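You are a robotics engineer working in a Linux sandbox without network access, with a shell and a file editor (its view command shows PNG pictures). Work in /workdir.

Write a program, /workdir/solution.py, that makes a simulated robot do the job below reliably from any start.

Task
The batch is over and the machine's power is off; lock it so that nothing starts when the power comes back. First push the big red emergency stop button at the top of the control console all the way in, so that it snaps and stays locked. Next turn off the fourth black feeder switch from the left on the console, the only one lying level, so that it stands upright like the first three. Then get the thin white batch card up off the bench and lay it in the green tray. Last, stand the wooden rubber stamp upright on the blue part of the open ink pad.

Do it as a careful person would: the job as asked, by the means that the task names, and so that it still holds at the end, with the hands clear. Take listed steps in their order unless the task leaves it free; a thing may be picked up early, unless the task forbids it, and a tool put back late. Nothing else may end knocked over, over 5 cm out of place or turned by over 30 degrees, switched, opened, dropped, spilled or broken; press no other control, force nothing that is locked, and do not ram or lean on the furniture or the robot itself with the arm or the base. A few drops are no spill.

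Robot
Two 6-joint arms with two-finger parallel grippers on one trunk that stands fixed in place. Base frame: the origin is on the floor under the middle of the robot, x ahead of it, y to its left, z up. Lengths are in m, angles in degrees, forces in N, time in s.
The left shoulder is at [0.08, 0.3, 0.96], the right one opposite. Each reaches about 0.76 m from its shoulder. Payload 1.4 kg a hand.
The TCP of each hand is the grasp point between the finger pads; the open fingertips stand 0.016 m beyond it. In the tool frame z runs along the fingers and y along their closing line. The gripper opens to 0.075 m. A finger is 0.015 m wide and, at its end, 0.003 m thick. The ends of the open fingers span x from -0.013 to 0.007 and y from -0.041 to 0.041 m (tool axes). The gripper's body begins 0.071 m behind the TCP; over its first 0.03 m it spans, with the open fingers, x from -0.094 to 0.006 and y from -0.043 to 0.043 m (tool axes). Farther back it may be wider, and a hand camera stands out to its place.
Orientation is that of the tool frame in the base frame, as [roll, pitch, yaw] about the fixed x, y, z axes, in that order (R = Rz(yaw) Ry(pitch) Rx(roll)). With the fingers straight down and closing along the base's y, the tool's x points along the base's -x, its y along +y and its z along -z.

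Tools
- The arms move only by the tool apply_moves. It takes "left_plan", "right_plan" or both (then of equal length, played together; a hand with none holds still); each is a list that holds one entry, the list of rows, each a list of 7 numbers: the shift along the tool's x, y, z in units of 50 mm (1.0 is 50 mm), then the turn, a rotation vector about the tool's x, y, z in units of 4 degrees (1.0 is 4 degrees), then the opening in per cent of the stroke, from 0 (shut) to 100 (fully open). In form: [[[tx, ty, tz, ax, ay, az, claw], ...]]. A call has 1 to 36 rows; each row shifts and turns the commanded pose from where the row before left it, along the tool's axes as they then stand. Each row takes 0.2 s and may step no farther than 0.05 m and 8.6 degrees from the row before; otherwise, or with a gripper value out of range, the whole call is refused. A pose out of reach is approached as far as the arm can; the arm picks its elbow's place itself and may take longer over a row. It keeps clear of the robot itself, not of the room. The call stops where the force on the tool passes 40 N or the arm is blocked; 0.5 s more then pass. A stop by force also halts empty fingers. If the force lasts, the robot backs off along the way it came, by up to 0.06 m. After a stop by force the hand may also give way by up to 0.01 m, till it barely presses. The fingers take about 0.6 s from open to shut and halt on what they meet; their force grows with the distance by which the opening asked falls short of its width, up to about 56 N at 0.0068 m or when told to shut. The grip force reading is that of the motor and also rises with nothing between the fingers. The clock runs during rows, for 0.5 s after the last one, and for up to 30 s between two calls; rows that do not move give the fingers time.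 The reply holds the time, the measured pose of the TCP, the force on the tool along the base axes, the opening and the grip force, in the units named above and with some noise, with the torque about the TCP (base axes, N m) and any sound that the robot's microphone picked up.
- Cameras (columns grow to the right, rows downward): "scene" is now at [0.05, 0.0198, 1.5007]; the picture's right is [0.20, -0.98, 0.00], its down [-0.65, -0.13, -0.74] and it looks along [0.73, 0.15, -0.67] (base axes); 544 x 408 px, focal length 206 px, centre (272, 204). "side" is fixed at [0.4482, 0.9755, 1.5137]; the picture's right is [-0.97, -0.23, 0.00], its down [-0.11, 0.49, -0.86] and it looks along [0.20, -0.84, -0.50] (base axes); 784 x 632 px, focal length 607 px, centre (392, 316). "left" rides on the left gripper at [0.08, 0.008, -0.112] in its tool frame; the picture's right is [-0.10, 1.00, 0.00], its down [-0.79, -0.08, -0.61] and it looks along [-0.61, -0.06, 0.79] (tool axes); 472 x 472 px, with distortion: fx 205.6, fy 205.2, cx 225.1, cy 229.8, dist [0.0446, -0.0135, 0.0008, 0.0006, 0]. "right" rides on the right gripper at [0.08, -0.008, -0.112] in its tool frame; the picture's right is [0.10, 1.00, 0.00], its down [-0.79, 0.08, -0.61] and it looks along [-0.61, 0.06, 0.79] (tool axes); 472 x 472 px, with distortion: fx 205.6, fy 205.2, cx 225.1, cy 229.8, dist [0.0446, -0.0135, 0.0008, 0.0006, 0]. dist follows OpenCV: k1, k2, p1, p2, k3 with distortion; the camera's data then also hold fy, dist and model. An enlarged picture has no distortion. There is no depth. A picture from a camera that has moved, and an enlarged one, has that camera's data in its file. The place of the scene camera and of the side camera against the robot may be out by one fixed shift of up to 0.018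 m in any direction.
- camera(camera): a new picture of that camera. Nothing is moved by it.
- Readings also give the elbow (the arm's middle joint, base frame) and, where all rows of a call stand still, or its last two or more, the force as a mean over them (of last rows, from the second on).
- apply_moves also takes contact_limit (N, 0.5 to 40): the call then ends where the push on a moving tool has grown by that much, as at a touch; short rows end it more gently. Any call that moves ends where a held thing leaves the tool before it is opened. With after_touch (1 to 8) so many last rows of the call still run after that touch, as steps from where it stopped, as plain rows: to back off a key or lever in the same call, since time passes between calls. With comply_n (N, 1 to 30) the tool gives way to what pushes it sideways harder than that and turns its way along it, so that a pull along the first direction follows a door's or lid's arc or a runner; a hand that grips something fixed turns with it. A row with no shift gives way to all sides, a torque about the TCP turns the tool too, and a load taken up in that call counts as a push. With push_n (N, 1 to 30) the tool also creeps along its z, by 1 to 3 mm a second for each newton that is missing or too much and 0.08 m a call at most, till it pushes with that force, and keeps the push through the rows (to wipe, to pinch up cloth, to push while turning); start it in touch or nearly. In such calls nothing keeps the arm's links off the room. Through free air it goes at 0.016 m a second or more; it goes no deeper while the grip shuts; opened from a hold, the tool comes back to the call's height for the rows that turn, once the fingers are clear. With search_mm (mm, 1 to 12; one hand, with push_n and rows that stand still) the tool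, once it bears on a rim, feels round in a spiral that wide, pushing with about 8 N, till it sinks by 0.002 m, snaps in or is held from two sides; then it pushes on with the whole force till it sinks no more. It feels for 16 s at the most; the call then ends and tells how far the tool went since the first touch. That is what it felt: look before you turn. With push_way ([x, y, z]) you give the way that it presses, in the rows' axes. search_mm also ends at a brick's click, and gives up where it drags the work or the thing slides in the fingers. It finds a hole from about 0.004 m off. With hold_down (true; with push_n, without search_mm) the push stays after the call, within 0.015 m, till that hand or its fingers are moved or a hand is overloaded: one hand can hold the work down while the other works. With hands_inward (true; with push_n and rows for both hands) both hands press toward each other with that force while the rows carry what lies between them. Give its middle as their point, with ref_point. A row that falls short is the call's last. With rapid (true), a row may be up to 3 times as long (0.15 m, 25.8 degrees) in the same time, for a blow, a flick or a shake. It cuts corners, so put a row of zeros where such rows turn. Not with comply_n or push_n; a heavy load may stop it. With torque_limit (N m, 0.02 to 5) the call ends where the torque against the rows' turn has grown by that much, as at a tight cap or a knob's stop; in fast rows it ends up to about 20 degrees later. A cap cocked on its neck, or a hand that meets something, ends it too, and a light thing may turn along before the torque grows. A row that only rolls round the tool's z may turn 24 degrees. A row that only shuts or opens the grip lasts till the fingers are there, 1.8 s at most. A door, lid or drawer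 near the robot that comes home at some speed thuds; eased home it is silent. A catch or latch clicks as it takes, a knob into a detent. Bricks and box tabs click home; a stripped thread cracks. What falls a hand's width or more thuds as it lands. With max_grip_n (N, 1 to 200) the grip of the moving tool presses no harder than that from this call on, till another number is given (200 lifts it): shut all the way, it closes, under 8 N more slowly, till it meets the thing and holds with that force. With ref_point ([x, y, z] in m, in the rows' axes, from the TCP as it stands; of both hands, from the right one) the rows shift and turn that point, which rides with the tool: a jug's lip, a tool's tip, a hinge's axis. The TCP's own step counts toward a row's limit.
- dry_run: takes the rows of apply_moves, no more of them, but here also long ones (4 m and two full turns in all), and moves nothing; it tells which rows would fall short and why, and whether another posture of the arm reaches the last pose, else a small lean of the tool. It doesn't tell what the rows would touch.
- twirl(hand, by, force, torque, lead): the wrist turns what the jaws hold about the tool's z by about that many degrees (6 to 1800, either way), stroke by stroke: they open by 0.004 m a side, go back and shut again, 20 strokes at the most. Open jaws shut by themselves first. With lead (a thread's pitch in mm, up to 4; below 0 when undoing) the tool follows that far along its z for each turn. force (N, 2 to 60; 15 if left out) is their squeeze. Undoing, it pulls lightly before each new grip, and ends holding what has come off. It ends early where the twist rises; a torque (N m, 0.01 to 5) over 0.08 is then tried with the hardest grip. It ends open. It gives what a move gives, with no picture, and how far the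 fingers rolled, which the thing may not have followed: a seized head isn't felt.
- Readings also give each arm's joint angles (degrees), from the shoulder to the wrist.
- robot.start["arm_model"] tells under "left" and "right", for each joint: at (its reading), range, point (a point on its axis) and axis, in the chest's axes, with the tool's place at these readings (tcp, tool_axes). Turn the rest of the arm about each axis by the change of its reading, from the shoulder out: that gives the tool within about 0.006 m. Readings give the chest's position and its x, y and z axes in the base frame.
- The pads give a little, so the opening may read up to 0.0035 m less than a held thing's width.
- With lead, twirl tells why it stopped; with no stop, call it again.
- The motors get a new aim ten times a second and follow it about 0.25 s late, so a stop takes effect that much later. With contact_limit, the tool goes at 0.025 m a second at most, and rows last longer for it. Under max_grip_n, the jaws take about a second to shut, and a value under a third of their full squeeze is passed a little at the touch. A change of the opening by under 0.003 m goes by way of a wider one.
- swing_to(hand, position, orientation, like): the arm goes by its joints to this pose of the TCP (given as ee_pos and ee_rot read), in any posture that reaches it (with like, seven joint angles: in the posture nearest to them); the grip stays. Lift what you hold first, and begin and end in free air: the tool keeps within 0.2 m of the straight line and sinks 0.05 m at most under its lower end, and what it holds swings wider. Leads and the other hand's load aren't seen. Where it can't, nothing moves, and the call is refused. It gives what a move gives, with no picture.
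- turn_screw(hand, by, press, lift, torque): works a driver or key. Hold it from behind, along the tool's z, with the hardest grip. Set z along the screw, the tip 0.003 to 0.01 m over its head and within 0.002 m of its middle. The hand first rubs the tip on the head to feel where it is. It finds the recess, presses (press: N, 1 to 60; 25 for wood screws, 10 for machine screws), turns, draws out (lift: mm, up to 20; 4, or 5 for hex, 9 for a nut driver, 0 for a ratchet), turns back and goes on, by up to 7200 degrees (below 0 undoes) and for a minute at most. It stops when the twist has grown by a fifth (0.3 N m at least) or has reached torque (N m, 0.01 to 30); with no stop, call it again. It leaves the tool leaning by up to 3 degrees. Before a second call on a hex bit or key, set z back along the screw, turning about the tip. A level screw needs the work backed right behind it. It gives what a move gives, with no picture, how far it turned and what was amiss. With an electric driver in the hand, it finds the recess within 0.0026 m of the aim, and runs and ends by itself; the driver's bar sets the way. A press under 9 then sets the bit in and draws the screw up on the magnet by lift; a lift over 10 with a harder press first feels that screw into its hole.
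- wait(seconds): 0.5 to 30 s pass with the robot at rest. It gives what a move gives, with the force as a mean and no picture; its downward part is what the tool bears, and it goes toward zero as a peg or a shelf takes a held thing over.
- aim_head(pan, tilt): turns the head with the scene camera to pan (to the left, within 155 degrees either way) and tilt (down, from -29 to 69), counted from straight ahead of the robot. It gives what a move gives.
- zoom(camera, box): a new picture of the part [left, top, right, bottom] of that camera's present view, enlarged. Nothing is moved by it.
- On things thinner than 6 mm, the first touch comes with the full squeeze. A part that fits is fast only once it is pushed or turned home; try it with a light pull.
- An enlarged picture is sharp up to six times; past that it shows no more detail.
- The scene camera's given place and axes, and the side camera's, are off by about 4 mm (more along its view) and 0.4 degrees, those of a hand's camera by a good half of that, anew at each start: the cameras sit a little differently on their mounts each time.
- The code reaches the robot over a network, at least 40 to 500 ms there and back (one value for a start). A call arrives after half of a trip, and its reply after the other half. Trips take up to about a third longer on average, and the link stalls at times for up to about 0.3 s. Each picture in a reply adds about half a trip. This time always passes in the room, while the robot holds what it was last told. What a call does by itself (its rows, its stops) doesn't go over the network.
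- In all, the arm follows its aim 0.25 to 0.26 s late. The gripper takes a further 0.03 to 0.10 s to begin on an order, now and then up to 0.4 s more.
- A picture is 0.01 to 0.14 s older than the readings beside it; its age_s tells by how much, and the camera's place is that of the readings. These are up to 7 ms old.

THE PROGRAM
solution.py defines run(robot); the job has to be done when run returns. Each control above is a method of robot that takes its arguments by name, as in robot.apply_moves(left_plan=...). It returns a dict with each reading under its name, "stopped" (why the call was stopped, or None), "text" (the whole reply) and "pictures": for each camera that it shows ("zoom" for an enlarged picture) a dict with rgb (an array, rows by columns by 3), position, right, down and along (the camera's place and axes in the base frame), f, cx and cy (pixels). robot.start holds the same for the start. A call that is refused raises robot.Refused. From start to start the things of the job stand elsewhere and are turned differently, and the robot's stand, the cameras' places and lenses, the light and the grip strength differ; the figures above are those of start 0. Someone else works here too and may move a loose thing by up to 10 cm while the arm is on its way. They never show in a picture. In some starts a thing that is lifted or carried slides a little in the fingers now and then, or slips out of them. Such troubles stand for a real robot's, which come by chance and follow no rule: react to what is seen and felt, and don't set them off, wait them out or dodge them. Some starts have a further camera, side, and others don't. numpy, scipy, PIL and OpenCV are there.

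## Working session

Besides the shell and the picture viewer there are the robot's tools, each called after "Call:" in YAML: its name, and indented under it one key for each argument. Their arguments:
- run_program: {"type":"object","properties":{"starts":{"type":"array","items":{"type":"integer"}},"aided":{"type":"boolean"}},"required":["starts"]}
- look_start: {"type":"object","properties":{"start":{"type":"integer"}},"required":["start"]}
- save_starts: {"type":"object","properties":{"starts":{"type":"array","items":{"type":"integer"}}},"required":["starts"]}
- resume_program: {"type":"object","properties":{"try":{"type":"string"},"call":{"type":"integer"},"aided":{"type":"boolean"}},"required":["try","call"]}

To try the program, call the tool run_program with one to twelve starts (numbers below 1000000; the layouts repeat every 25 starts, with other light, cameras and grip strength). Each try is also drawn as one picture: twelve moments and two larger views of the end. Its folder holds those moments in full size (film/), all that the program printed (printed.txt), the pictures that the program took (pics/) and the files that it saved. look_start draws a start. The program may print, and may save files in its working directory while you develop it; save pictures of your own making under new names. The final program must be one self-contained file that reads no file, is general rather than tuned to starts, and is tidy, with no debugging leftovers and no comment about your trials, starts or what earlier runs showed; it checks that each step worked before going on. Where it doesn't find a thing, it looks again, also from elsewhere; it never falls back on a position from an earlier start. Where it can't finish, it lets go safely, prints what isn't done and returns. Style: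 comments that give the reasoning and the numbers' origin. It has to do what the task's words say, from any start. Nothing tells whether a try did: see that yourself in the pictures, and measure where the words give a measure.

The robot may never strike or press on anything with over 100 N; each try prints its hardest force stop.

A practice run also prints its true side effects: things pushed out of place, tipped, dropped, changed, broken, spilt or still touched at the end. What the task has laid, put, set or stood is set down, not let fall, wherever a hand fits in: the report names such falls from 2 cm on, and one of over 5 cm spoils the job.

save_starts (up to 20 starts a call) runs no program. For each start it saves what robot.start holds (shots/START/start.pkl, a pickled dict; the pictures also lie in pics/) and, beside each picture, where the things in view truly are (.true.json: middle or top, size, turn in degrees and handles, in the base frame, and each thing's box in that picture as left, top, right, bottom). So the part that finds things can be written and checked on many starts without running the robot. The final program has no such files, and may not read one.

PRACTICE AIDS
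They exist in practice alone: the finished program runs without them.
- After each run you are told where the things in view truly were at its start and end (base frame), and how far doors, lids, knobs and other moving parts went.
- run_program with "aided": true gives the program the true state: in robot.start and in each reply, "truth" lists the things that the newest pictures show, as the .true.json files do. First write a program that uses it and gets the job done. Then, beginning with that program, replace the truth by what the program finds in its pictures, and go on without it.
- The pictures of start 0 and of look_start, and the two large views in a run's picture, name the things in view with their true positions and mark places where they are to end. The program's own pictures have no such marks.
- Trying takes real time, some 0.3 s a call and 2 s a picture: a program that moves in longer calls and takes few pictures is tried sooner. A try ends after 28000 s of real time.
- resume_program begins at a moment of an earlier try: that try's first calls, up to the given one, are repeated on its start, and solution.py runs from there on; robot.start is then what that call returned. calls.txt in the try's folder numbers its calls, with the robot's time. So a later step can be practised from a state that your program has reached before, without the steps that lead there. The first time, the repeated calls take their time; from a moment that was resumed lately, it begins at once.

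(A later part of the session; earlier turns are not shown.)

```bash
cd /workdir && cat src/e_room.py
```

```text
# ---------------------------------------------------------------------------- the room

# What is fixed, as boxes (x, y, z ranges) in the console's frame.
FIXTURES = [
    ((BENCH_FRONT, 0.6), (-2.0, BENCH_LEFT), (BENCH_Z - 0.04, BENCH_Z)),  # bench top
    ((-0.5, 0.6), (-2.0, BENCH_LEFT), (-1.2, -0.363)),  # drawers with their handles
    ((-0.025, 0.3), (-0.085, 0.34), (BENCH_Z, 0.07)),  # console with its knobs
    ((-0.045, 0), (-0.021, 0.021), (-0.021, 0.021)),  # emergency stop
    ((-0.085, 0.3), (-0.55, -0.115), (BENCH_Z, -0.215)),  # feet of the press and the tester
    ((-0.04, 0.3), (-0.55, -0.115), (BENCH_Z, 0.02)),  # their columns
    ((-0.235, 0.3), (-2.0, -0.57), (BENCH_Z, -0.27)),  # scale
    ((-0.24, 0.3), (-2.0, -0.78), (BENCH_Z, -0.23)),  # bins
]
# The robot's own crossbeam and mast (base frame) and the arms' feet, as far out as dry_run
# keeps the arms off them.
TRUNK = [(Pose(), ((-0.08, 0.18), (-0.46, 0.46), (0.7, 0.86))),
         (Pose(), ((-0.09, -0.008), (-0.04, 0.04), (0.7, 1.6)))]
FOOT_RADIUS = 0.072
WORK_AREA = np.array([-0.26, -0.14, BENCH_Z])  # the middle of the free bench
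# Boxes round the loose things, in their own frames. The pad's lid lies open toward its y.
BULK = {
    "card": [],
    "tray": [((-0.0865, 0.0865), (-0.063, 0.063), (0, TRAY_HEIGHT))],
    "pad": [((-0.055, 0.055), (-0.036, 0.108), (0, 0.016))],
    "stamp": [((-0.031, 0.031), (-0.016, 0.016), (0, 0.02)),
              ((-0.015, 0.015), (-0.015, 0.015), (0, 0.078))],
}


def is_upright(pose):
    return pose.R[2, 2] > 0.5


def distances(points, boxes):
    """Least distance of each point from boxes given as (frame, ranges); below 0 inside."""
    least = np.full(points.shape[:-1], np.inf)
    for frame, ranges in boxes:
        ranges = np.array(ranges)
        out = np.abs(frame.local(points) - ranges.mean(1)) - np.ptp(ranges, axis=1) / 2
        distance = np.linalg.norm(np.maximum(out, 0), axis=-1) + np.minimum(out.max(-1), 0)
        least = np.minimum(least, distance)
    return least


class Room:
    """Where things are, in the head camera's world, and how the arms get round them."""

    def __init__(self, robot):
        self.robot = robot
        self.arms = [Arm(robot, "left"), Arm(robot, "right")]
        self.levelling = np.eye(3)  # corrects the head camera's tilt on its mount
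        self.console = None
        self.things, self.missing = {}, []
        self.pressed, self.switch_turn = 0.0, 90.0

    @property
    def bench(self):
        return self.console.p[2] + BENCH_Z

    def other(self, arm):
        return self.arms[arm is self.arms[0]]

    def inset(self, point):
        """How far a point lies in from the bench's front edge."""
        return self.console.local(point)[0] - BENCH_FRONT

    # ---- looking with the head

    def head_view(self, box=None):
        view = View(picture(self.robot, "scene", box))
        view.pose = Pose(view.pose.p, view.pose.R @ self.levelling)
        for arm in self.arms:
            centres, radii = arm.balls(arm.joints, arm.width, arm.load)
            for centre, radius in zip(centres[0], radii):
                view.hide(centre + BALL * (1.15 * radius + 0.003))
        return view

    def clear_view(self):
        for arm in self.arms:
            self.park(arm)
        return self.head_view()

    def aim_head(self, point):
        pan, tilt = self.facing(point)
        self.robot.aim_head(pan=float(pan), tilt=float(np.clip(tilt, 20, 65)))

    def facing(self, point):
        to_point = point - self.robot.start["pictures"]["scene"]["position"]
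        return heading(to_point), -heading([np.hypot(*to_point[:2]), to_point[2]])

    @staticmethod
    def frame(view, points):
        """The box of a picture that holds the points, enlarged by five times at the most."""
        pixels = view.project(points)
        size = np.array([view.width, view.height])
        part = np.clip((np.ptp(pixels, axis=0) / size).max(), 0.2, 0.98) * size
        corner = np.clip((pixels.min(0) + pixels.max(0) - part) / 2, 0, size - part)
        return [*corner, *(corner + part)]

    def find_console(self):
        for pan in (None, 0, 45, -45, 90, -90):
            if pan is not None:
                self.robot.aim_head(pan=pan, tilt=35)
            view = self.head_view()
            score, guess = best_by_marks(view, consoles_anywhere(view), 5)
            if score < 5:
                continue
            # Aimed between the console and the free bench, the camera takes in the whole job.
            self.aim_head(guess(WORK_AREA + [0.04, 0.11, 0]))
            near = self.head_view(self.frame(self.head_view(), guess(PANEL)))
            _, start = best_by_marks(near, consoles_near(near, guess), 12)
            fit = Fit(near, console_parts(0, 90), start, guess, spread(0.1, (0.5, 0.5, 20)),
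                      (14, 10, 7, 4, 3, 3))
            if fit.agree > 0.6 and fit.count > 150:
                # The console stands upright, so any lean that it shows is the camera's.
                upright = Rotation.align_vectors([UP], [fit.pose.R[:, 2]])[0].as_matrix()
                self.levelling = near.pose.R.T @ upright @ near.pose.R
                self.console = Pose(near.pose.p + upright @ (fit.pose.p - near.pose.p),
                                    upright @ fit.pose.R)
                return
        raise Trouble("the console was not found")

    def on_bench(self, places):
        """Whether loose things can be there: in front of the machines and short of the bins."""
        x, y, _ = np.moveaxis(self.console.local(places), -1, 0)
        return (x > BENCH_FRONT - 0.01) & (x < -0.03) & (y > -0.65) & (y < BENCH_LEFT)

    def unmasked(self, kind, view):
        """The view, with the stamp masked out where it stands in front of another thing."""
        if kind != "stamp" and "stamp" in self.lying_about():
            for _, points, _ in PARTS["stamp"]:
                view.hide(self.things["stamp"](points))
        return view

    def locate_at_rest(self, rest, kind, wide, enlarge, place, radius, sigma):
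        """Seek a thing round a place in a picture, and fit it in an enlarged one; or None."""
        barred, body = [], np.vstack([points for _, points, _ in PARTS[kind]])
        two_way = kind != "card" and rest is STANDING  # these look the same turned half round
        turns = np.arange(0, 180, 10) if two_way else np.arange(0, 360, 6)

        def stances(place):
            return [Pose(place, rz(turn)) * rest for turn in turns]

        def allowed(places):
            far = [np.linalg.norm(places - p, axis=-1) > 0.04 for p in barred]
            return np.all([self.on_bench(places)] + far, axis=0)

        for _ in range(3):
            score, rough = search(wide, kind, stances(place), radius, allowed)
            if score < 0.18:
                break
            barred.append(rough.p)
            margin = 0.02 + 0.04 * np.linalg.norm(rough.p - wide.pose.p)
            near = self.unmasked(kind, enlarge(self.frame(wide, padded(rough(body), margin))))
            score, guess = search(near, kind, stances(rough.p - rest.p), 0.04, self.on_bench)
            if score > 0.25:
                guesses = [guess, guess * ROUND_THE_WORDS] if kind == "card" else [guess]
                fit = max((Fit(near, PARTS[kind], each, each, sigma) for each in guesses),
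                          key=lambda fit: fit.agree)
                # Shadows and edges of the bench match up to half of the colourless card.
                if fit.agree > (0.6 if kind == "card" else 0.5) and fit.count > 20:
                    return fit
        return None

    def locate(self, kind, *where):
        """The same, but a stamp that does not quite match may have toppled."""
        fit = self.locate_at_rest(STANDING, kind, *where)
        if kind == "stamp" and (fit is None or fit.agree < 0.9):
            toppled = self.locate_at_rest(TOPPLED, kind, *where)
            if toppled and (fit is None or toppled.agree > fit.agree + 0.05):
                return toppled
        return fit

    def at_rest(self, kind, seen, view):
        """The nearest pose in which a thing rests on the bench or, the stamp, on the pad."""
        pose = Pose([*seen.p[:2], self.bench], rz(seen.yaw))
        if not is_upright(seen):
            return pose * TOPPLED
        if kind == "stamp" and "pad" in self.things:
            ray = seen.p - view.pose.p
            raised = seen.p + ray * (self.bench + PAD_TOP - seen.p[2]) / ray[2]
            if (np.abs(self.things["pad"].local(raised)[:2]) < PAD + 0.005).all():
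                return Pose(raised, pose.R)
        return pose

    def note(self, kind, fit):
        """Remember the place of a thing that has been found anew."""
        pose, view = self.at_rest(kind, fit.pose, fit.view), fit.view
        if kind == "pad":
            # The blue part looks the same both ways round; the dark lid tells which it is.
            lid = box((-0.03, 0, 0.03), (0.05, 0.07, 0.09), [0.005])
            sides = [view.project(pose(lid * [1, side, 1])) for side in (1, -1)]
            dark = [np.where(view.shows(pixels), sample(view.share("dark"), pixels[None])[0], 0.3)
                    for pixels in sides]
            if dark[1].mean() > dark[0].mean():
                pose = pose * Pose(R=rz(180))
        self.things[kind] = pose
        return pose

    def spot(self, kind, view):
        """Find a thing anywhere on the bench in a picture of the head camera; or None."""
        fit = self.locate(kind, view, self.head_view, self.console(WORK_AREA), 0.55,
                          spread((0.03, 0.03, 0.001), (0.2, 0.2, 30)))
        return fit and self.note(kind, fit)

    def survey(self):
        """Find the loose things anew: any of them may have been moved."""
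        view = self.clear_view()
        self.missing = [kind for kind in BULK if not self.spot(kind, view)]

    def require(self, *kinds):
        """Look again for what the survey has missed: with the head turned, then from the hands."""
        for kind in set(kinds) & set(self.missing):
            for aside in (0.3, -0.3, 0):
                self.aim_head(self.console(WORK_AREA + [0, aside, 0]))
                if kind in self.missing and self.spot(kind, self.head_view()):
                    self.missing.remove(kind)
            if kind in self.missing:
                if not any(self.scan(arm, kind) for arm in self.arms):
                    raise Trouble(f"the {kind} was not found")
                self.missing.remove(kind)

    # ---- looking with a hand

    def sight_console(self, arm):
        """Calibrate the arm on the console; says whether its camera made that out."""
        view = arm.view()
        distance = np.linalg.norm(self.console(PANEL.mean(0)) - view.pose.p)
        if distance > 0.33:  # from there on the panel fills less than half of the picture
            view = arm.view(self.frame(view, padded(self.console(PANEL), 0.1 * distance)))
        _, start = best_by_marks(view, consoles_near(view, self.console), 12)
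        fit = Fit(view, console_parts(self.pressed, self.switch_turn), start or self.console,
                  self.console, spread(0.03, 4))
        if fit.agree < 0.65 or fit.count < 50:
            return False
        arm.learn(fit, self.console, spread(0.0005, 0.2))
        return True

    def look_from(self, arm, pose):
        """Take a hand to a viewpoint, if that is free; says whether it got there."""
        try:
            self.choose("that viewpoint", lambda arm: self.rate(arm, [pose]), [arm])
            self.take(arm, pose, arm.opening)
        except Trouble:
            return False
        return True

    def calibrate(self, arm):
        """Show the console to a hand from well above the bench."""
        self.park(self.other(arm))
        to_panel = self.console(PANEL.mean(0)) - arm.base
        reach, height, pitch = combinations((0.4, 0.35, 0.3), (0.2, 0.26), (95, 105))
        places = arm.base + reach[:, None] * rz(heading(to_panel))[:, 0]
        places[:, 2] = self.bench + height
        poses = Pose(places, rz(heading(to_panel)) @ ry(pitch))
        for i in np.argsort(-self.rate(arm, [poses]), kind="stable")[:3]:
            if self.look_from(arm, poses[i]) and self.sight_console(arm):
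                return

    def scan(self, arm, kind):
        """Seek a thing from a few places above the bench; says whether it was found."""
        self.park(self.other(arm))
        for azimuth in (0, 30, 60, -30):
            ahead = rz(arm.side * azimuth)
            pose = Pose([*(arm.base + 0.38 * ahead[:, 0])[:2], self.bench + 0.2], ahead @ ry(125))
            if self.look_from(arm, pose):
                fit = self.locate(kind, arm.view(), arm.view, np.append(pose.p[:2], self.bench),
                                  0.35, spread((0.03, 0.03, 0.003), (1, 1, 30)))
                if fit:
                    self.note(kind, fit)
                    return True
        return False

    def glimpse(self, arm, kind):
        """A thing's fit in the hand's picture, near where it was last seen; or None."""
        before, view = self.things[kind], arm.view()
        place = before.p if is_upright(before) else before.p - TOPPLED.p
        fit = self.locate(kind, view, arm.view, place, 0.13,
                          spread((0.03, 0.03, 0.012), (3, 3, 30)))
        if fit is None:  # a finger may hide what the search goes by, yet leave enough of the rim
            fit = Fit(view, PARTS[kind], before, before, spread(0.01, 3), (14, 10, 7, 4, 3, 3))
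            return fit if fit.agree > 0.75 and fit.count > 30 else None
        return fit

    def sight(self, arm, kind, shifted=False):
        """Measure a thing from the hand, calibrating the arm; None if it is not in view.

        Gives its pose, and whether it has left the place where it was last seen.
        """
        truly, fit = self.things[kind], self.glimpse(arm, kind)
        if fit is None:
            return None, True
        if is_upright(fit.pose) and abs(wrap(fit.pose.yaw - truly.yaw)) > 90:
            fit.pose = fit.pose * Pose(R=rz(180))
        # The bench gives its height and level. If it has not been moved, the head camera's
        # measure also gives its place; that camera hardly sees how the small stamp is turned.
        sigma = spread((0.003, 0.003, 0.001), (0.3, 0.3, 6 if kind == "stamp" else 2))
        shifted |= is_upright(fit.pose) != is_upright(truly)
        shifted |= arm.surprise(fit, truly, sigma) > 3.5
        if shifted:
            truly = self.at_rest(kind, fit.pose, fit.view)
            sigma = spread((0.3, 0.3, 0.001), (0.3, 0.3, 60))
        self.things[kind] = self.at_rest(kind, arm.learn(fit, truly, sigma), fit.view)
        return self.things[kind], shifted

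    def confirm(self, arm, kind):
        """The thing's pose as the hand sees it, provided that it still lies where it lay."""
        pose, shifted = self.sight(arm, kind)
        if shifted:
            arm.doubt += 0.3 * FIRST_DOUBT  # it may just as well be the arm that is off
            raise Trouble(f"the {arm.name} hand does not find the {kind} where it was")
        return pose

    def find_again(self, arm, kind):
        """With a load in the hand, check where it is to go; says whether that is unmoved."""
        pose, shifted = self.sight(arm, kind)
        if pose is None and self.spot(kind, self.head_view()) is None:
            raise Trouble(f"the {kind} is out of sight")
        return not shifted

    # ---- keeping clear

    def lying_about(self):
        return [kind for kind in self.things if all(arm.holds != kind for arm in self.arms)]

    def loose_boxes(self, skip=()):
        return [(self.things[kind], ranges) for kind in self.lying_about()
                if kind not in skip for ranges in BULK[kind]]

    def clearance(self, arm, q, width=None, load=None, skip=(), touching=False, also=()):
        """For each posture, the least gap to the room and the rest of the robot.

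        With touching, the fingers' last 45 mm are left out.
        """
        hand = arm.opening if width is None else width, arm.load if load is None else load
        centres, radii = arm.balls(q, *hand)
        fixtures = [(self.console, ranges) for ranges in FIXTURES]
        gaps = distances(centres, fixtures + self.loose_boxes(skip) + list(also)) - radii
        if touching:
            gaps[:, :4] = np.inf
        # The robot keeps clear of itself by its readings, and will not go where they meet.
        other = self.other(arm)
        centres = arm.balls(q - arm.errors[:6], *hand)[0] - arm.errors[6:9]
        places, sizes = other.balls(other.read_joints, other.width, other.load)
        feet = [a.base - UP * down for a in (other, arm) for down in (0, 0.05, 0.1)]
        places = np.vstack([places[0] - other.errors[6:9], feet])
        sizes = np.append(sizes, [FOOT_RADIUS] * 6)
        apart = np.linalg.norm(centres[:, :, None] - places, axis=-1) - sizes - radii[:, None]
        apart[:, -5:, -3:] = np.inf  # the upper arm and forearm start at their own foot
        return np.min([gaps, distances(centres, TRUNK) - radii, apart.min(2)], axis=(0, 2))

    def rate(self, arm, poses, **options):
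        """How well an arm takes all these poses, for each of their stack: 0 to 2, or -inf."""
        q = np.array([np.atleast_2d(arm.solve(pose)) for pose in poses])
        leeway = arm.leeway(q).min(0)
        gap = np.zeros(len(leeway))
        reached = leeway > 3
        if reached.any():
            gap[reached] = np.min([self.clearance(arm, each[reached], **options) for each in q], 0)
        rating = np.minimum(leeway / 15, 1) + np.minimum(gap / 0.025, 1)
        for posture in arm.tried:  # a second attempt had better differ from the first
            rating -= 0.5 * (np.abs(q - posture).max(-1) < 10).any(0)
        return np.where(gap > 0.003, rating, -np.inf)

    def choose(self, what, rating_of, arms=None):
        """The arm and the number of the option that are rated best."""
        arms = arms or self.arms
        ratings = np.array([rating_of(arm) for arm in arms])
        if not np.isfinite(ratings).any():
            raise Trouble(f"no clear way to {what}")
        which, option = np.unravel_index(np.argmax(ratings), ratings.shape)
        return arms[which], option

    def keeps_clear(self, arm, ends, margin):
        """A test for postures on a way. Its ends may be close to things; the rest may not."""
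        end_gaps, end_places = self.clearance(arm, ends), arm.chain(ends)[4]

        def clear(q):
            away = np.linalg.norm(arm.chain(q)[4][:, None] - end_places, axis=-1)
            needed = np.minimum(margin, (end_gaps - 0.003 + 0.2 * away).min(1))
            return self.clearance(arm, q) >= needed

        return clear

    def route(self, arm, goal, margin):
        """Postures through which the arm gets clear to the goal: a lazily checked road map."""
        start = arm.joints
        ends = np.array([start, goal])
        clear = self.keeps_clear(arm, ends, margin)
        nodes = []
        for end in ends:
            pose = arm.forward(end)
            nodes += [arm.backward(pose.shifted(up * UP - back * pose.R[:, 2]))
                      for up in (0, 0.05, 0.1, 0.16) for back in (0, 0.05, 0.1) if up or back]
            nodes += [[end[0], -15, 100, bend, *end[4:]] for bend in (0, 45)]
        chance = np.random.default_rng(0)
        nodes += list(start + chance.random((120, 1)) * (goal - start)
                      + chance.normal(0, 22, (120, 6)) - [0, 15, 10, 0, 0, 0])
        nodes = np.array(nodes)[arm.leeway(nodes) > 4]
        nodes = np.vstack([ends, nodes[clear(nodes)]])
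        cost = 10 + np.linalg.norm((nodes[:, None] - nodes) * [1, 1, 1, 0.6, 0.6, 0.4], axis=-1)
        checked = set()
        for _ in range(1500):
            length, previous = dijkstra(cost, indices=0, return_predecessors=True)
            if not np.isfinite(length[1]):
                break
            way = [1]
            while way[0] != 0:
                way.insert(0, previous[way[0]])
            for i, j in set(zip(way, way[1:])) - checked:
                count = int(np.abs(nodes[i] - nodes[j]).max() / 2) + 2
                if clear(np.linspace(nodes[i], nodes[j], count)).all():
                    checked.add((i, j))
                else:
                    cost[i, j] = cost[j, i] = np.inf
                    break
            else:
                return list(nodes[way[1:]])
        raise Trouble(f"no clear way for the {arm.name} arm")

    def travel(self, arm, goal, speed=1.0):
        """Take the arm to a pose or posture. The margin covers an arm not yet calibrated."""
        arm.renew_aim()
        q = arm.solve(goal) if isinstance(goal, Pose) else goal
        if arm.leeway(q) < 0:
            raise Trouble(f"the {arm.name} arm cannot reach there")
        for margin in (0.05, 0.03, 0.015):
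            try:
                corners = self.route(arm, q, margin)
                break
            except Trouble:
                if margin == 0.015:
                    raise
        arm.sweep(corners, speed)

    def carry(self, arm, goal):
        """Carry a thing low and over the bench, where a slip does the least harm."""
        start, inward = arm.pose, self.console.R[:, 0]
        overhang = max(0, 0.06 - self.inset(start(arm.load[:, :3].mean(0))))
        for height in max(start.p[2], goal.p[2]) + np.arange(0, 0.15, 0.02):
            corners = [start, start.shifted((height - start.p[2]) * UP + overhang * inward),
                       goal.shifted((height - goal.p[2]) * UP), goal]
            path = np.array([arm.solve(pose) for a, b in zip(corners, corners[1:])
                             for pose in between(a, b, 0.012, 4)])
            if arm.leeway(path).min() > 2 and np.abs(np.diff(path, axis=0)).max() < 15:
                if self.keeps_clear(arm, path[[0, -1]], 0.02)(path).all():
                    stopped = arm.follow(path)
                    if stopped:
                        raise Trouble(f"the {arm.name} arm was stopped on its way: {stopped}")
                    return
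        self.travel(arm, goal, 0.5)

    def park(self, arm):
        if np.abs(arm.joints - PARKED).max() > 10:
            self.travel(arm, PARKED)

    def take(self, arm, goal, opening):
        """Bring one arm to a pose, with the other one out of the way."""
        self.park(self.other(arm))
        arm.opening = opening
        self.travel(arm, goal)

    def set_down(self, arm, poses, opening):
        """Lower the load to the first of the poses, let go, and leave by the others."""
        above = poses[0].shifted(0.015 * UP)
        if arm.pose.gap(above)[0] > 0.05:
            self.carry(arm, above)
        arm.move(above, step=0.006)
        arm.move(poses[0], step=0.003, free=False)
        arm.release(poses, opening)

    def let_go(self, arm):
        """Put a load back where it came from or, failing that, down where the hand is."""
        if arm.holds:
            try:
                self.set_down(arm, *arm.way_back)
            except (Trouble, self.robot.Refused) as trouble:
                print("Cannot put it back:", trouble)
        if arm.holds:
            height = (arm.pose(arm.load[:, :3])[:, 2] - arm.load[:, 3]).min() - self.bench
            arm.send(between(arm.aim, arm.aim.shifted(-height * UP), 0.004, 4), contact_limit=15)
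        if arm.way_back:
            # Where the thing has got to is not known, so leave well above it.
            arm.release([], arm.way_back[1])
            arm.send(between(arm.aim, arm.aim.shifted(0.1 * UP), 0.01, 4))

    def fold_arms(self):
        """Before the room is known: up from the bench's edge, in to the shoulder, then aside."""
        for arm in self.arms:
            rise = 1.02 - arm.pose.p[2]
            if rise > 0:
                arm.send(between(arm.aim, arm.aim.shifted(rise * UP), 0.03, 5))
            arm.renew_aim()
            arm.sweep([np.append(arm.joints[0], PARKED[1:]), PARKED])
```

```bash
cd /workdir && cat src/a_geometry.py src/d_arm.py
```

```text
"""Lock the console, lay the batch card in the tray and stand the stamp on the ink pad.

The head camera finds the console, which is fixed to the bench and so gives the bench's
height, level and front edge; then it finds the loose things. The arms lie up to 25 mm and
5 degrees from where they are read, mostly as steady offsets of the joints, so every look
through a hand camera also updates an estimate of these offsets. Each step is checked in a
new picture and tried again if it did not work.

Lengths are in m and angles in degrees. Sizes of things were measured in enlarged pictures.
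"""
import functools
import itertools

import cv2
import numpy as np
from scipy import ndimage
from scipy.sparse.csgraph import dijkstra
from scipy.spatial.transform import Rotation

UP = np.array([0.0, 0.0, 1.0])


class Trouble(Exception):
    """An attempt went wrong; the step may be tried again."""


# ---------------------------------------------------------------------------- geometry

def turn_about(axis, degrees):
    """Rotation matrix about axis 0, 1 or 2; a stack of them for an array of angles."""
    angle = np.radians(degrees)
    i, j = (axis + 1) % 3, (axis + 2) % 3
    m = np.zeros(np.shape(angle) + (3, 3))
    m[..., axis, axis] = 1
    m[..., i, i] = m[..., j, j] = np.cos(angle)
    m[..., j, i] = np.sin(angle)
    m[..., i, j] = -np.sin(angle)
    return m


def rx(degrees):
    return turn_about(0, degrees)


def ry(degrees):
    return turn_about(1, degrees)


def rz(degrees):
    return turn_about(2, degrees)


def wrap(degrees, period=360.0):
    return (degrees + period / 2) % period - period / 2


def heading(vector):
    x, y = np.moveaxis(vector, -1, 0)[:2]
    return np.degrees(np.arctan2(y, x))


def apply(matrices, vectors):
    return (matrices @ np.asarray(vectors, float)[..., None])[..., 0]


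def combinations(*values):
    """One array for each argument; together they run through all combinations."""
    return [grid.ravel() for grid in np.meshgrid(*values, indexing="ij")]


def box(xs, ys, zs):
    return np.array(list(itertools.product(xs, ys, zs)), float)


BALL = np.array([d / np.linalg.norm(d) for d in box(*[(-1, 0, 1)] * 3) if d.any()])


def padded(points, margin):
    return (points[:, None] + margin * BALL).reshape(-1, 3)


class Pose:
    """A frame with origin p and axes R (columns), or a stack of such frames.

    Calling it maps local points outward.
    """

    def __init__(self, p=np.zeros(3), R=np.eye(3)):
        stack = np.broadcast_shapes(np.shape(p)[:-1], np.shape(R)[:-2])
        self.p = np.broadcast_to(np.asarray(p, float), stack + (3,))
        self.R = np.broadcast_to(np.asarray(R, float), stack + (3, 3))

    def __call__(self, local):
        origin = self.p[..., None, :] if np.ndim(local) > 1 else self.p
        return origin + np.asarray(local, float) @ np.swapaxes(self.R, -1, -2)

    def __getitem__(self, index):
        return Pose(self.p[index], self.R[index])

    def __mul__(self, other):
        return Pose(self.p + apply(self.R, other.p), self.R @ other.R)

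    def inverse(self):
        back = np.swapaxes(self.R, -1, -2)
        return Pose(-apply(back, self.p), back)

    def local(self, points):
        return (np.asarray(points, float) - self.p) @ self.R

    def shifted(self, by):
        return Pose(self.p + by, self.R)

    def nudged(self, step):
        """Moved by a shift and a rotation vector (radians), both along the outer axes."""
        return Pose(self.p + step[:3], Rotation.from_rotvec(step[3:]).as_matrix() @ self.R)

    def minus(self, start):
        """The step that nudges start onto this pose."""
        turn = Rotation.from_matrix(self.R @ start.R.T).as_rotvec()
        return np.concatenate([self.p - start.p, turn])

    def gap(self, other):
        """Distance and angle to another pose."""
        step = self.minus(other)
        return np.linalg.norm(step[:3]), np.degrees(np.linalg.norm(step[3:]))

    @property
    def yaw(self):
        return heading(self.R[..., 0])


def between(start, end, step, turn):
    """Poses along the straight way from start to end, at most step and turn apart."""
    distance, angle = end.gap(start)
    count = int(max(1, np.ceil(distance / step), np.ceil(angle / turn)))
    whole = end.minus(start)
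    return [start.nudged(whole * k / count) for k in range(1, count + 1)]


def spread(shift, turn):
    """Six standard deviations from those of a shift (m) and a turn (degrees)."""
    return np.concatenate([np.broadcast_to(shift, 3), np.radians(np.broadcast_to(turn, 3))])


# ---------------------------------------------------------------------------- the arms
# Link lengths and ranges are those of robot.start["arm_model"], without its dummy joint.

SHOULDER, UPPER_ARM, WRIST_LINK = 0.02, 0.264, 0.074
FOREARM, HAND = np.array([-0.06, 0.0, 0.245]), np.array([0.044, 0.0, 0.1662])
LOWEST = np.array([-148.0, -88, 2, -88, 2, -118])
HIGHEST = np.array([173.0, 118, 175, 88, 178, 118])
STROKE, FINGERTIP = 0.075, np.array([-0.003, 0.0, 0.016])
# Friction leaves each joint this far behind its command, whichever way it last moved.
FRICTION_LAG = np.array([0.22, 0.65, 0.38, 0.28, 0.3, 0.26])
STIFFNESS = np.radians([80, 80, 80, 20, 15, 10])  # N m a degree
# Folded and swung outward: clear of the bench and out of the head camera's way.
PARKED = np.array([-95.0, -15, 105, 70, 90, 0])
NO_LOAD = np.zeros((0, 4))
# Unknown at first: six joint offsets (degrees), the arm's shift against the head camera's
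# world (up to 18 mm) and the hand camera's shift on its mount (about 2 mm).
FIRST_DOUBT = np.diag(np.square([1, 2, 2.5, 3.5, 2.5, 2.5] + [0.008] * 3 + [0.002] * 3))


def hand_balls(width, side):
    """Spheres (x, y, z, radius) round the hand in the tool frame; the fingertips come first."""
    y = width / 2
    pairs = [(-0.003, y + 0.002, 0.008, 0.009), (-0.008, y + 0.004, -0.014, 0.014),
             (-0.012, y + 0.008, -0.04, 0.02), (-0.04, y + 0.006, -0.05, 0.018),
             (-0.014, y + 0.008, -0.066, 0.022), (-0.07, y + 0.004, -0.07, 0.022),
             (-0.018, 0.025, -0.086, 0.026), (-0.072, 0.025, -0.086, 0.026)]
    motors = [(-0.044, 0, -0.125, 0.036), (-0.044, 0, -0.166, 0.04)]
    camera = [(0.035, 0, -0.118, 0.014), (0.08, -0.008 * side, -0.112, 0.02)]
    return np.array([(x, s * y, z, r) for x, y, z, r in pairs for s in (1, -1)] + motors + camera)


def hand_shells(width):
    """Convex shells round fingers and body, close enough to mask them in the hand's picture."""
    y = width / 2
    finger = np.vstack([box((-0.014, 0.008), (y - 0.002, y + 0.005), [0.018]),
                        box((-0.07, 0.008), (y - 0.002, y + 0.028), (-0.052, -0.071))])
    return [finger, finger * [1, -1, 1], box((-0.094, 0.008), (-0.046, 0.046), (-0.068, -0.092)),
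            box((-0.08, -0.005), (-0.032, 0.032), (-0.09, -0.15))]


class Arm:
    """One arm. Its poses and joints are the true ones, as far as its camera has shown them."""

    def __init__(self, robot, name):
        self.robot, self.name = robot, name
        self.side = -1 if name == "left" else 1
        self.base = np.array([0.06, -0.3 * self.side, 0.96])
        self.errors, self.doubt = np.zeros(12), FIRST_DOUBT.copy()
        self.read(robot.start)
        self.checked_at = self.joints
        self.aim, self.aim_known = self.reading, False  # the commanded pose
        self.droop, self.way = np.zeros(6), np.zeros(6)
        self.opening = self.width
        self.holds, self.load = None, NO_LOAD  # the thing in the hand and spheres round it
        self.way_back = None  # poses and opening with which that can be put back
        self.tried = []  # postures of earlier attempts

    # ---- kinematics

    def chain(self, q):
        """Elbow, wrist, wrist link's axes, hand's root, TCP and tool axes for joint angles q."""
        a, b, c, d, e, f = np.moveaxis(np.asarray(q, float), -1, 0)
        plane = rz(self.side * a)
        elbow = self.base + plane[..., 0] * SHOULDER + (plane @ ry(b))[..., 2] * UPPER_ARM
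        wrist = elbow + plane @ ry(b + c) @ FOREARM
        link = plane @ ry(b + c + d)
        root = wrist + link[..., 2] * WRIST_LINK
        axes = link @ rx(self.side * (e - 90)) @ rz(self.side * f)
        return elbow, wrist, link, root, root + axes @ HAND, axes

    def forward(self, q):
        return Pose(*self.chain(q)[-2:])

    def backward(self, pose):
        """The joint angles of poses, nan where too far; the elbow only bends one way."""
        root = pose(-HAND) - self.base
        azimuth = heading(root)
        axes = rz(-azimuth) @ pose.R
        pitch = wrap(np.degrees(np.arctan2(axes[..., 0, 2], axes[..., 2, 2])) - 120) + 120
        swing = -np.degrees(np.arcsin(np.clip(axes[..., 1, 2], -1, 1)))
        roll = heading((rx(-swing) @ ry(-pitch) @ axes)[..., 0])
        wrist = apply(rz(-azimuth), root) - ry(pitch)[..., 2] * WRIST_LINK
        out, up = wrist[..., 0] - SHOULDER, wrist[..., 2]
        lower = np.linalg.norm(FOREARM)
        cosine = (out ** 2 + up ** 2 - UPPER_ARM ** 2 - lower ** 2) / (2 * UPPER_ARM * lower)
        bend = np.arccos(np.where(np.abs(cosine) > 1, np.nan, cosine))
        shoulder = np.degrees(np.arctan2(out, up)
                              - np.arctan2(lower * np.sin(bend), UPPER_ARM + lower * cosine))
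        elbow = np.degrees(bend - np.arctan2(FOREARM[0], FOREARM[2]))
        return np.stack([self.side * azimuth, shoulder, elbow, pitch - shoulder - elbow,
                         90 + self.side * swing, self.side * roll], -1)

    def solve(self, pose):
        return self.backward(pose.shifted(-self.errors[6:9]))

    def leeway(self, q):
        """Degrees left to the nearest joint limit; the elbow is straight at 14."""
        q = np.asarray(q) - self.errors[:6]
        least = np.minimum(np.minimum(q - LOWEST, HIGHEST - q).min(-1), (q[..., 2] - 14) / 2)
        return np.nan_to_num(least, nan=-90.0)

    @property
    def joints(self):
        return self.read_joints + self.errors[:6]

    @property
    def pose(self):
        return self.forward(self.joints).shifted(self.errors[6:9])

    def balls(self, q, width, load):
        """Centres (posture, sphere, xyz) and radii of spheres round hand, load and links."""
        elbow, wrist, link, root, tcp, axes = self.chain(np.atleast_2d(q))
        hand = np.vstack([hand_balls(width, self.side), load])
        links = [(root - 0.062 * link[..., 0], 0.04), (wrist, 0.045), (elbow, 0.05)]
        links += [(wrist + t * (elbow - wrist), 0.036) for t in (0.25, 0.5, 0.75)]
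        links += [(self.base + t * (elbow - self.base), 0.04) for t in (0.3, 0.65)]
        centres = np.concatenate([tcp[:, None] + hand[:, :3] @ np.swapaxes(axes, 1, 2),
                                  np.stack([centre for centre, _ in links], 1)], 1)
        return centres + self.errors[6:9], np.append(hand[:, 3], [r for _, r in links])

    # ---- calibration

    def camera_pose(self, mount, errors):
        tool = self.forward(self.read_joints + errors[:6]).shifted(errors[6:9])
        return tool * mount.shifted(errors[9:])

    def linearise(self, fit, sigma, change=0):
        """Where a fit lies with changed errors, its slope by them, and its covariance."""
        seen, errors = fit.view.pose.inverse() * fit.pose, self.errors + change
        here = self.camera_pose(fit.view.mount, errors) * seen
        slope = np.array([(self.camera_pose(fit.view.mount, errors + step) * seen).minus(here)
                          for step in 1e-5 * np.eye(12)]).T / 1e-5
        noise = np.linalg.inv(fit.information + np.diag(spread(1.0, 60) ** -2.0))
        return here, slope, slope @ self.doubt @ slope.T + noise + np.diag(sigma ** 2)

    def surprise(self, fit, truly, sigma):
        """By how many standard deviations a thing is seen off its place and turn on the bench."""
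        flat = [0, 1, 5]
        miss = truly.minus(fit.pose)[flat]
        covariance = self.linearise(fit, sigma)[2][np.ix_(flat, flat)]
        return np.sqrt(miss @ np.linalg.solve(covariance, miss))

    def learn(self, fit, truly, sigma):
        """Kalman update of the errors from a thing seen at fit.pose that is truly elsewhere."""
        change = np.zeros(12)
        for _ in range(3):
            here, slope, covariance = self.linearise(fit, sigma, change)
            gain = self.doubt @ slope.T @ np.linalg.inv(covariance)
            change = gain @ (truly.minus(here) + slope @ change)
        self.errors = self.errors + change
        self.doubt -= gain @ slope @ self.doubt
        seen = fit.view.pose.inverse() * fit.pose
        fit.view.pose = self.camera_pose(fit.view.mount, self.errors)
        return fit.view.pose * seen

    def view(self, box=None, hide_load=True):
        """A picture of the hand camera, or of a part of it enlarged."""
        # Sag and play change with the posture: by about a degree a joint over a wide move.
        moved = min(np.abs(self.joints - self.checked_at).sum(), 300)
        self.doubt[:6, :6] += np.eye(6) * (0.01 + 0.004 * moved)
        self.checked_at = self.joints
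        view = View(picture(self.robot, self.name, box))
        view.mount = self.reading.inverse() * view.pose
        view.pose = self.camera_pose(view.mount, self.errors)
        tool = view.pose * view.mount.inverse()
        for shell in hand_shells(self.width):
            view.hide(tool(shell))
        for ball in self.load if hide_load else ():
            view.hide(tool(ball[:3] + 1.4 * ball[3] * BALL))
        return view

    # ---- motion

    def read(self, reply):
        self.reply = reply
        axes = Rotation.from_euler("xyz", reply[self.name + "_ee_rot"], degrees=True)
        self.reading = Pose(reply[self.name + "_ee_pos"], axes.as_matrix())
        self.read_joints = np.delete(reply[self.name + "_joint angles"], 2).astype(float)
        finer = self.backward(self.reading)  # the joints are only read to 0.1 degrees
        if np.abs(finer - self.read_joints).max() < 0.3:
            self.read_joints = finer
        self.width = reply[self.name + "_width"]
        self.force = np.array(reply[self.name + "_wrist_force"], float)

    def send(self, aims, **options):
        """Command poses, one a row; gives the reason if the robot stopped on the way."""
        for first in range(0, len(aims), 36):
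            rows = []
            for aim in aims[first:first + 36]:
                step = self.aim.inverse() * aim
                turn = Rotation.from_matrix(step.R).as_rotvec(degrees=True)
                rows.append([float(v) for v in (*step.p / 0.05, *turn / 4,
                                                np.clip(100 * self.opening / STROKE, 0, 100))])
                self.aim = aim
            self.read(self.robot.apply_moves(**{self.name + "_plan": [rows]}, **options))
            fell_short = any("out of reach" in key for key in self.reply)
            if self.reply["stopped"] or fell_short:
                # The robot has moved the command itself, to about where the hand stands.
                self.aim, self.aim_known = self.reading, False
                self.droop, self.way = np.zeros(6), np.zeros(6)
            if self.reply["stopped"]:
                if self.holds and "left the tool" in self.reply["stopped"]:
                    lost, self.holds, self.load = self.holds, None, NO_LOAD
                    raise Trouble(f"the {lost} slipped out of the {self.name} hand")
                return self.reply["stopped"]
        return None

    def follow(self, path, free=True, **options):
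        """Go through joint angles, commanding each joint ahead by its friction and droop."""
        if np.isnan(path).any():
            raise Trouble(f"the {self.name} arm cannot reach along that way")
        start = last = self.read_joints
        aims, aim = [], self.aim
        for q in np.asarray(path) - self.errors[:6]:
            going = np.abs(q - last) > 0.25  # joints stick and slip by about as much
            self.way, last = np.where(going, np.sign(q - last), self.way), np.where(going, q, last)
            command = np.clip(q + self.droop + self.way * FRICTION_LAG, LOWEST + 1, HIGHEST - 1)
            aims += between(aim, self.forward(command), 0.045, 8)
            aim = aims[-1]
        stopped = self.send(aims, **options)
        if free and not stopped:
            lag = np.clip(command - self.read_joints - self.way * FRICTION_LAG, -2, 2)
            moved = np.abs(self.read_joints - start) > 0.15
            wanting = (q - self.read_joints) * self.way > 0
            self.droop += 0.7 * (lag - self.droop) * (moved | wanting)
        return stopped

    def line(self, goal, step=0.012, turn=4, start=None, **options):
        """Move straight to a pose, by at most step and turn in each row of 0.2 s."""
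        path = [self.solve(pose) for pose in between(start or self.pose, goal, step, turn)]
        if self.leeway(path).min() < 0:
            raise Trouble(f"the {self.name} arm cannot reach along that line")
        return self.follow(path, **options)

    def move(self, goal, **options):
        """A line on which nothing should stop the hand."""
        stopped = self.line(goal, **options)
        if stopped:
            raise Trouble(f"the {self.name} arm was stopped: {stopped}")

    def settle(self, goal):
        """Correct what friction has left of a move."""
        for _ in range(3):
            distance, angle = goal.gap(self.pose)
            if distance < 0.003 and angle < 1.5:
                return
            self.line(goal)
        self.expect(goal)

    def expect(self, goal):
        if goal.gap(self.pose)[0] > 0.01:
            self.tried.append(self.solve(goal))
            raise Trouble(f"the {self.name} hand did not get where it was sent")

    def press(self, force, ahead):
        """Lean with the fingertips on a thing, ready to follow if it gives way by so much.

        The joints are springs, so the command winds each up by the torque that it must bear.
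        """
        here = self.forward(self.joints)(FINGERTIP)
        levers = [self.forward(self.joints + step)(FINGERTIP) - here for step in 1e-3 * np.eye(6)]
        given = self.solve(self.pose.shifted(ahead))
        wound = (given if self.leeway(given) > 0 else self.joints) + self.droop
        wound += np.array(levers) @ force / np.radians(1e-3) / STIFFNESS
        return self.send(between(self.aim, self.forward(wound - self.errors[:6]), 0.008, 2))

    def grip(self, opening, **options):
        self.opening = opening
        return self.send([self.aim] * 3, **options)

    def release(self, poses, opening):
        """Let go at the first of the poses and leave by the others."""
        self.holds, self.load, self.way_back = None, NO_LOAD, None
        self.grip(opening)
        for start, end in zip(poses, poses[1:]):
            self.line(end, step=0.004, start=start)

    def renew_aim(self):
        """In free air, make the commanded pose known again by naming it outright."""
        if not self.aim_known:
            aim = self.forward(np.clip(self.read_joints, LOWEST + 1, HIGHEST - 1))
            angles = Rotation.from_matrix(aim.R).as_euler("xyz", degrees=True)
            try:
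                self.read(self.robot.swing_to(hand=self.name, position=aim.p.tolist(),
                                              orientation=angles.tolist()))
            except self.robot.Refused:
                return
            self.aim, self.aim_known = aim, True
            self.droop = np.zeros(6)

    def sweep(self, corners, speed=1.0):
        """Move by the joints through the given postures."""
        path = []
        for start, end in zip([self.joints] + corners, corners):
            fine = np.linspace(start, end, 40)
            tcp, axes = self.chain(fine)[-2:]
            turns = Rotation.from_matrix(axes[1:] @ np.swapaxes(axes[:-1], 1, 2)).magnitude()
            rows = max(np.linalg.norm(np.diff(tcp, axis=0), axis=1).max() / 0.03,
                       np.degrees(turns).max() / 6.5, np.abs(end - start).max() / 39 / 6)
            path += list(np.linspace(start, end, int(39 * rows / speed) + 2)[1:])
        stopped = self.follow(path)
        if stopped:
            raise Trouble(f"the {self.name} arm was stopped on its way: {stopped}")


def picture(robot, camera, box=None):
    if box is None:
        return robot.camera(camera=camera)["pictures"][camera]
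    return robot.zoom(camera=camera, box=[int(v) for v in box])["pictures"]["zoom"]
```

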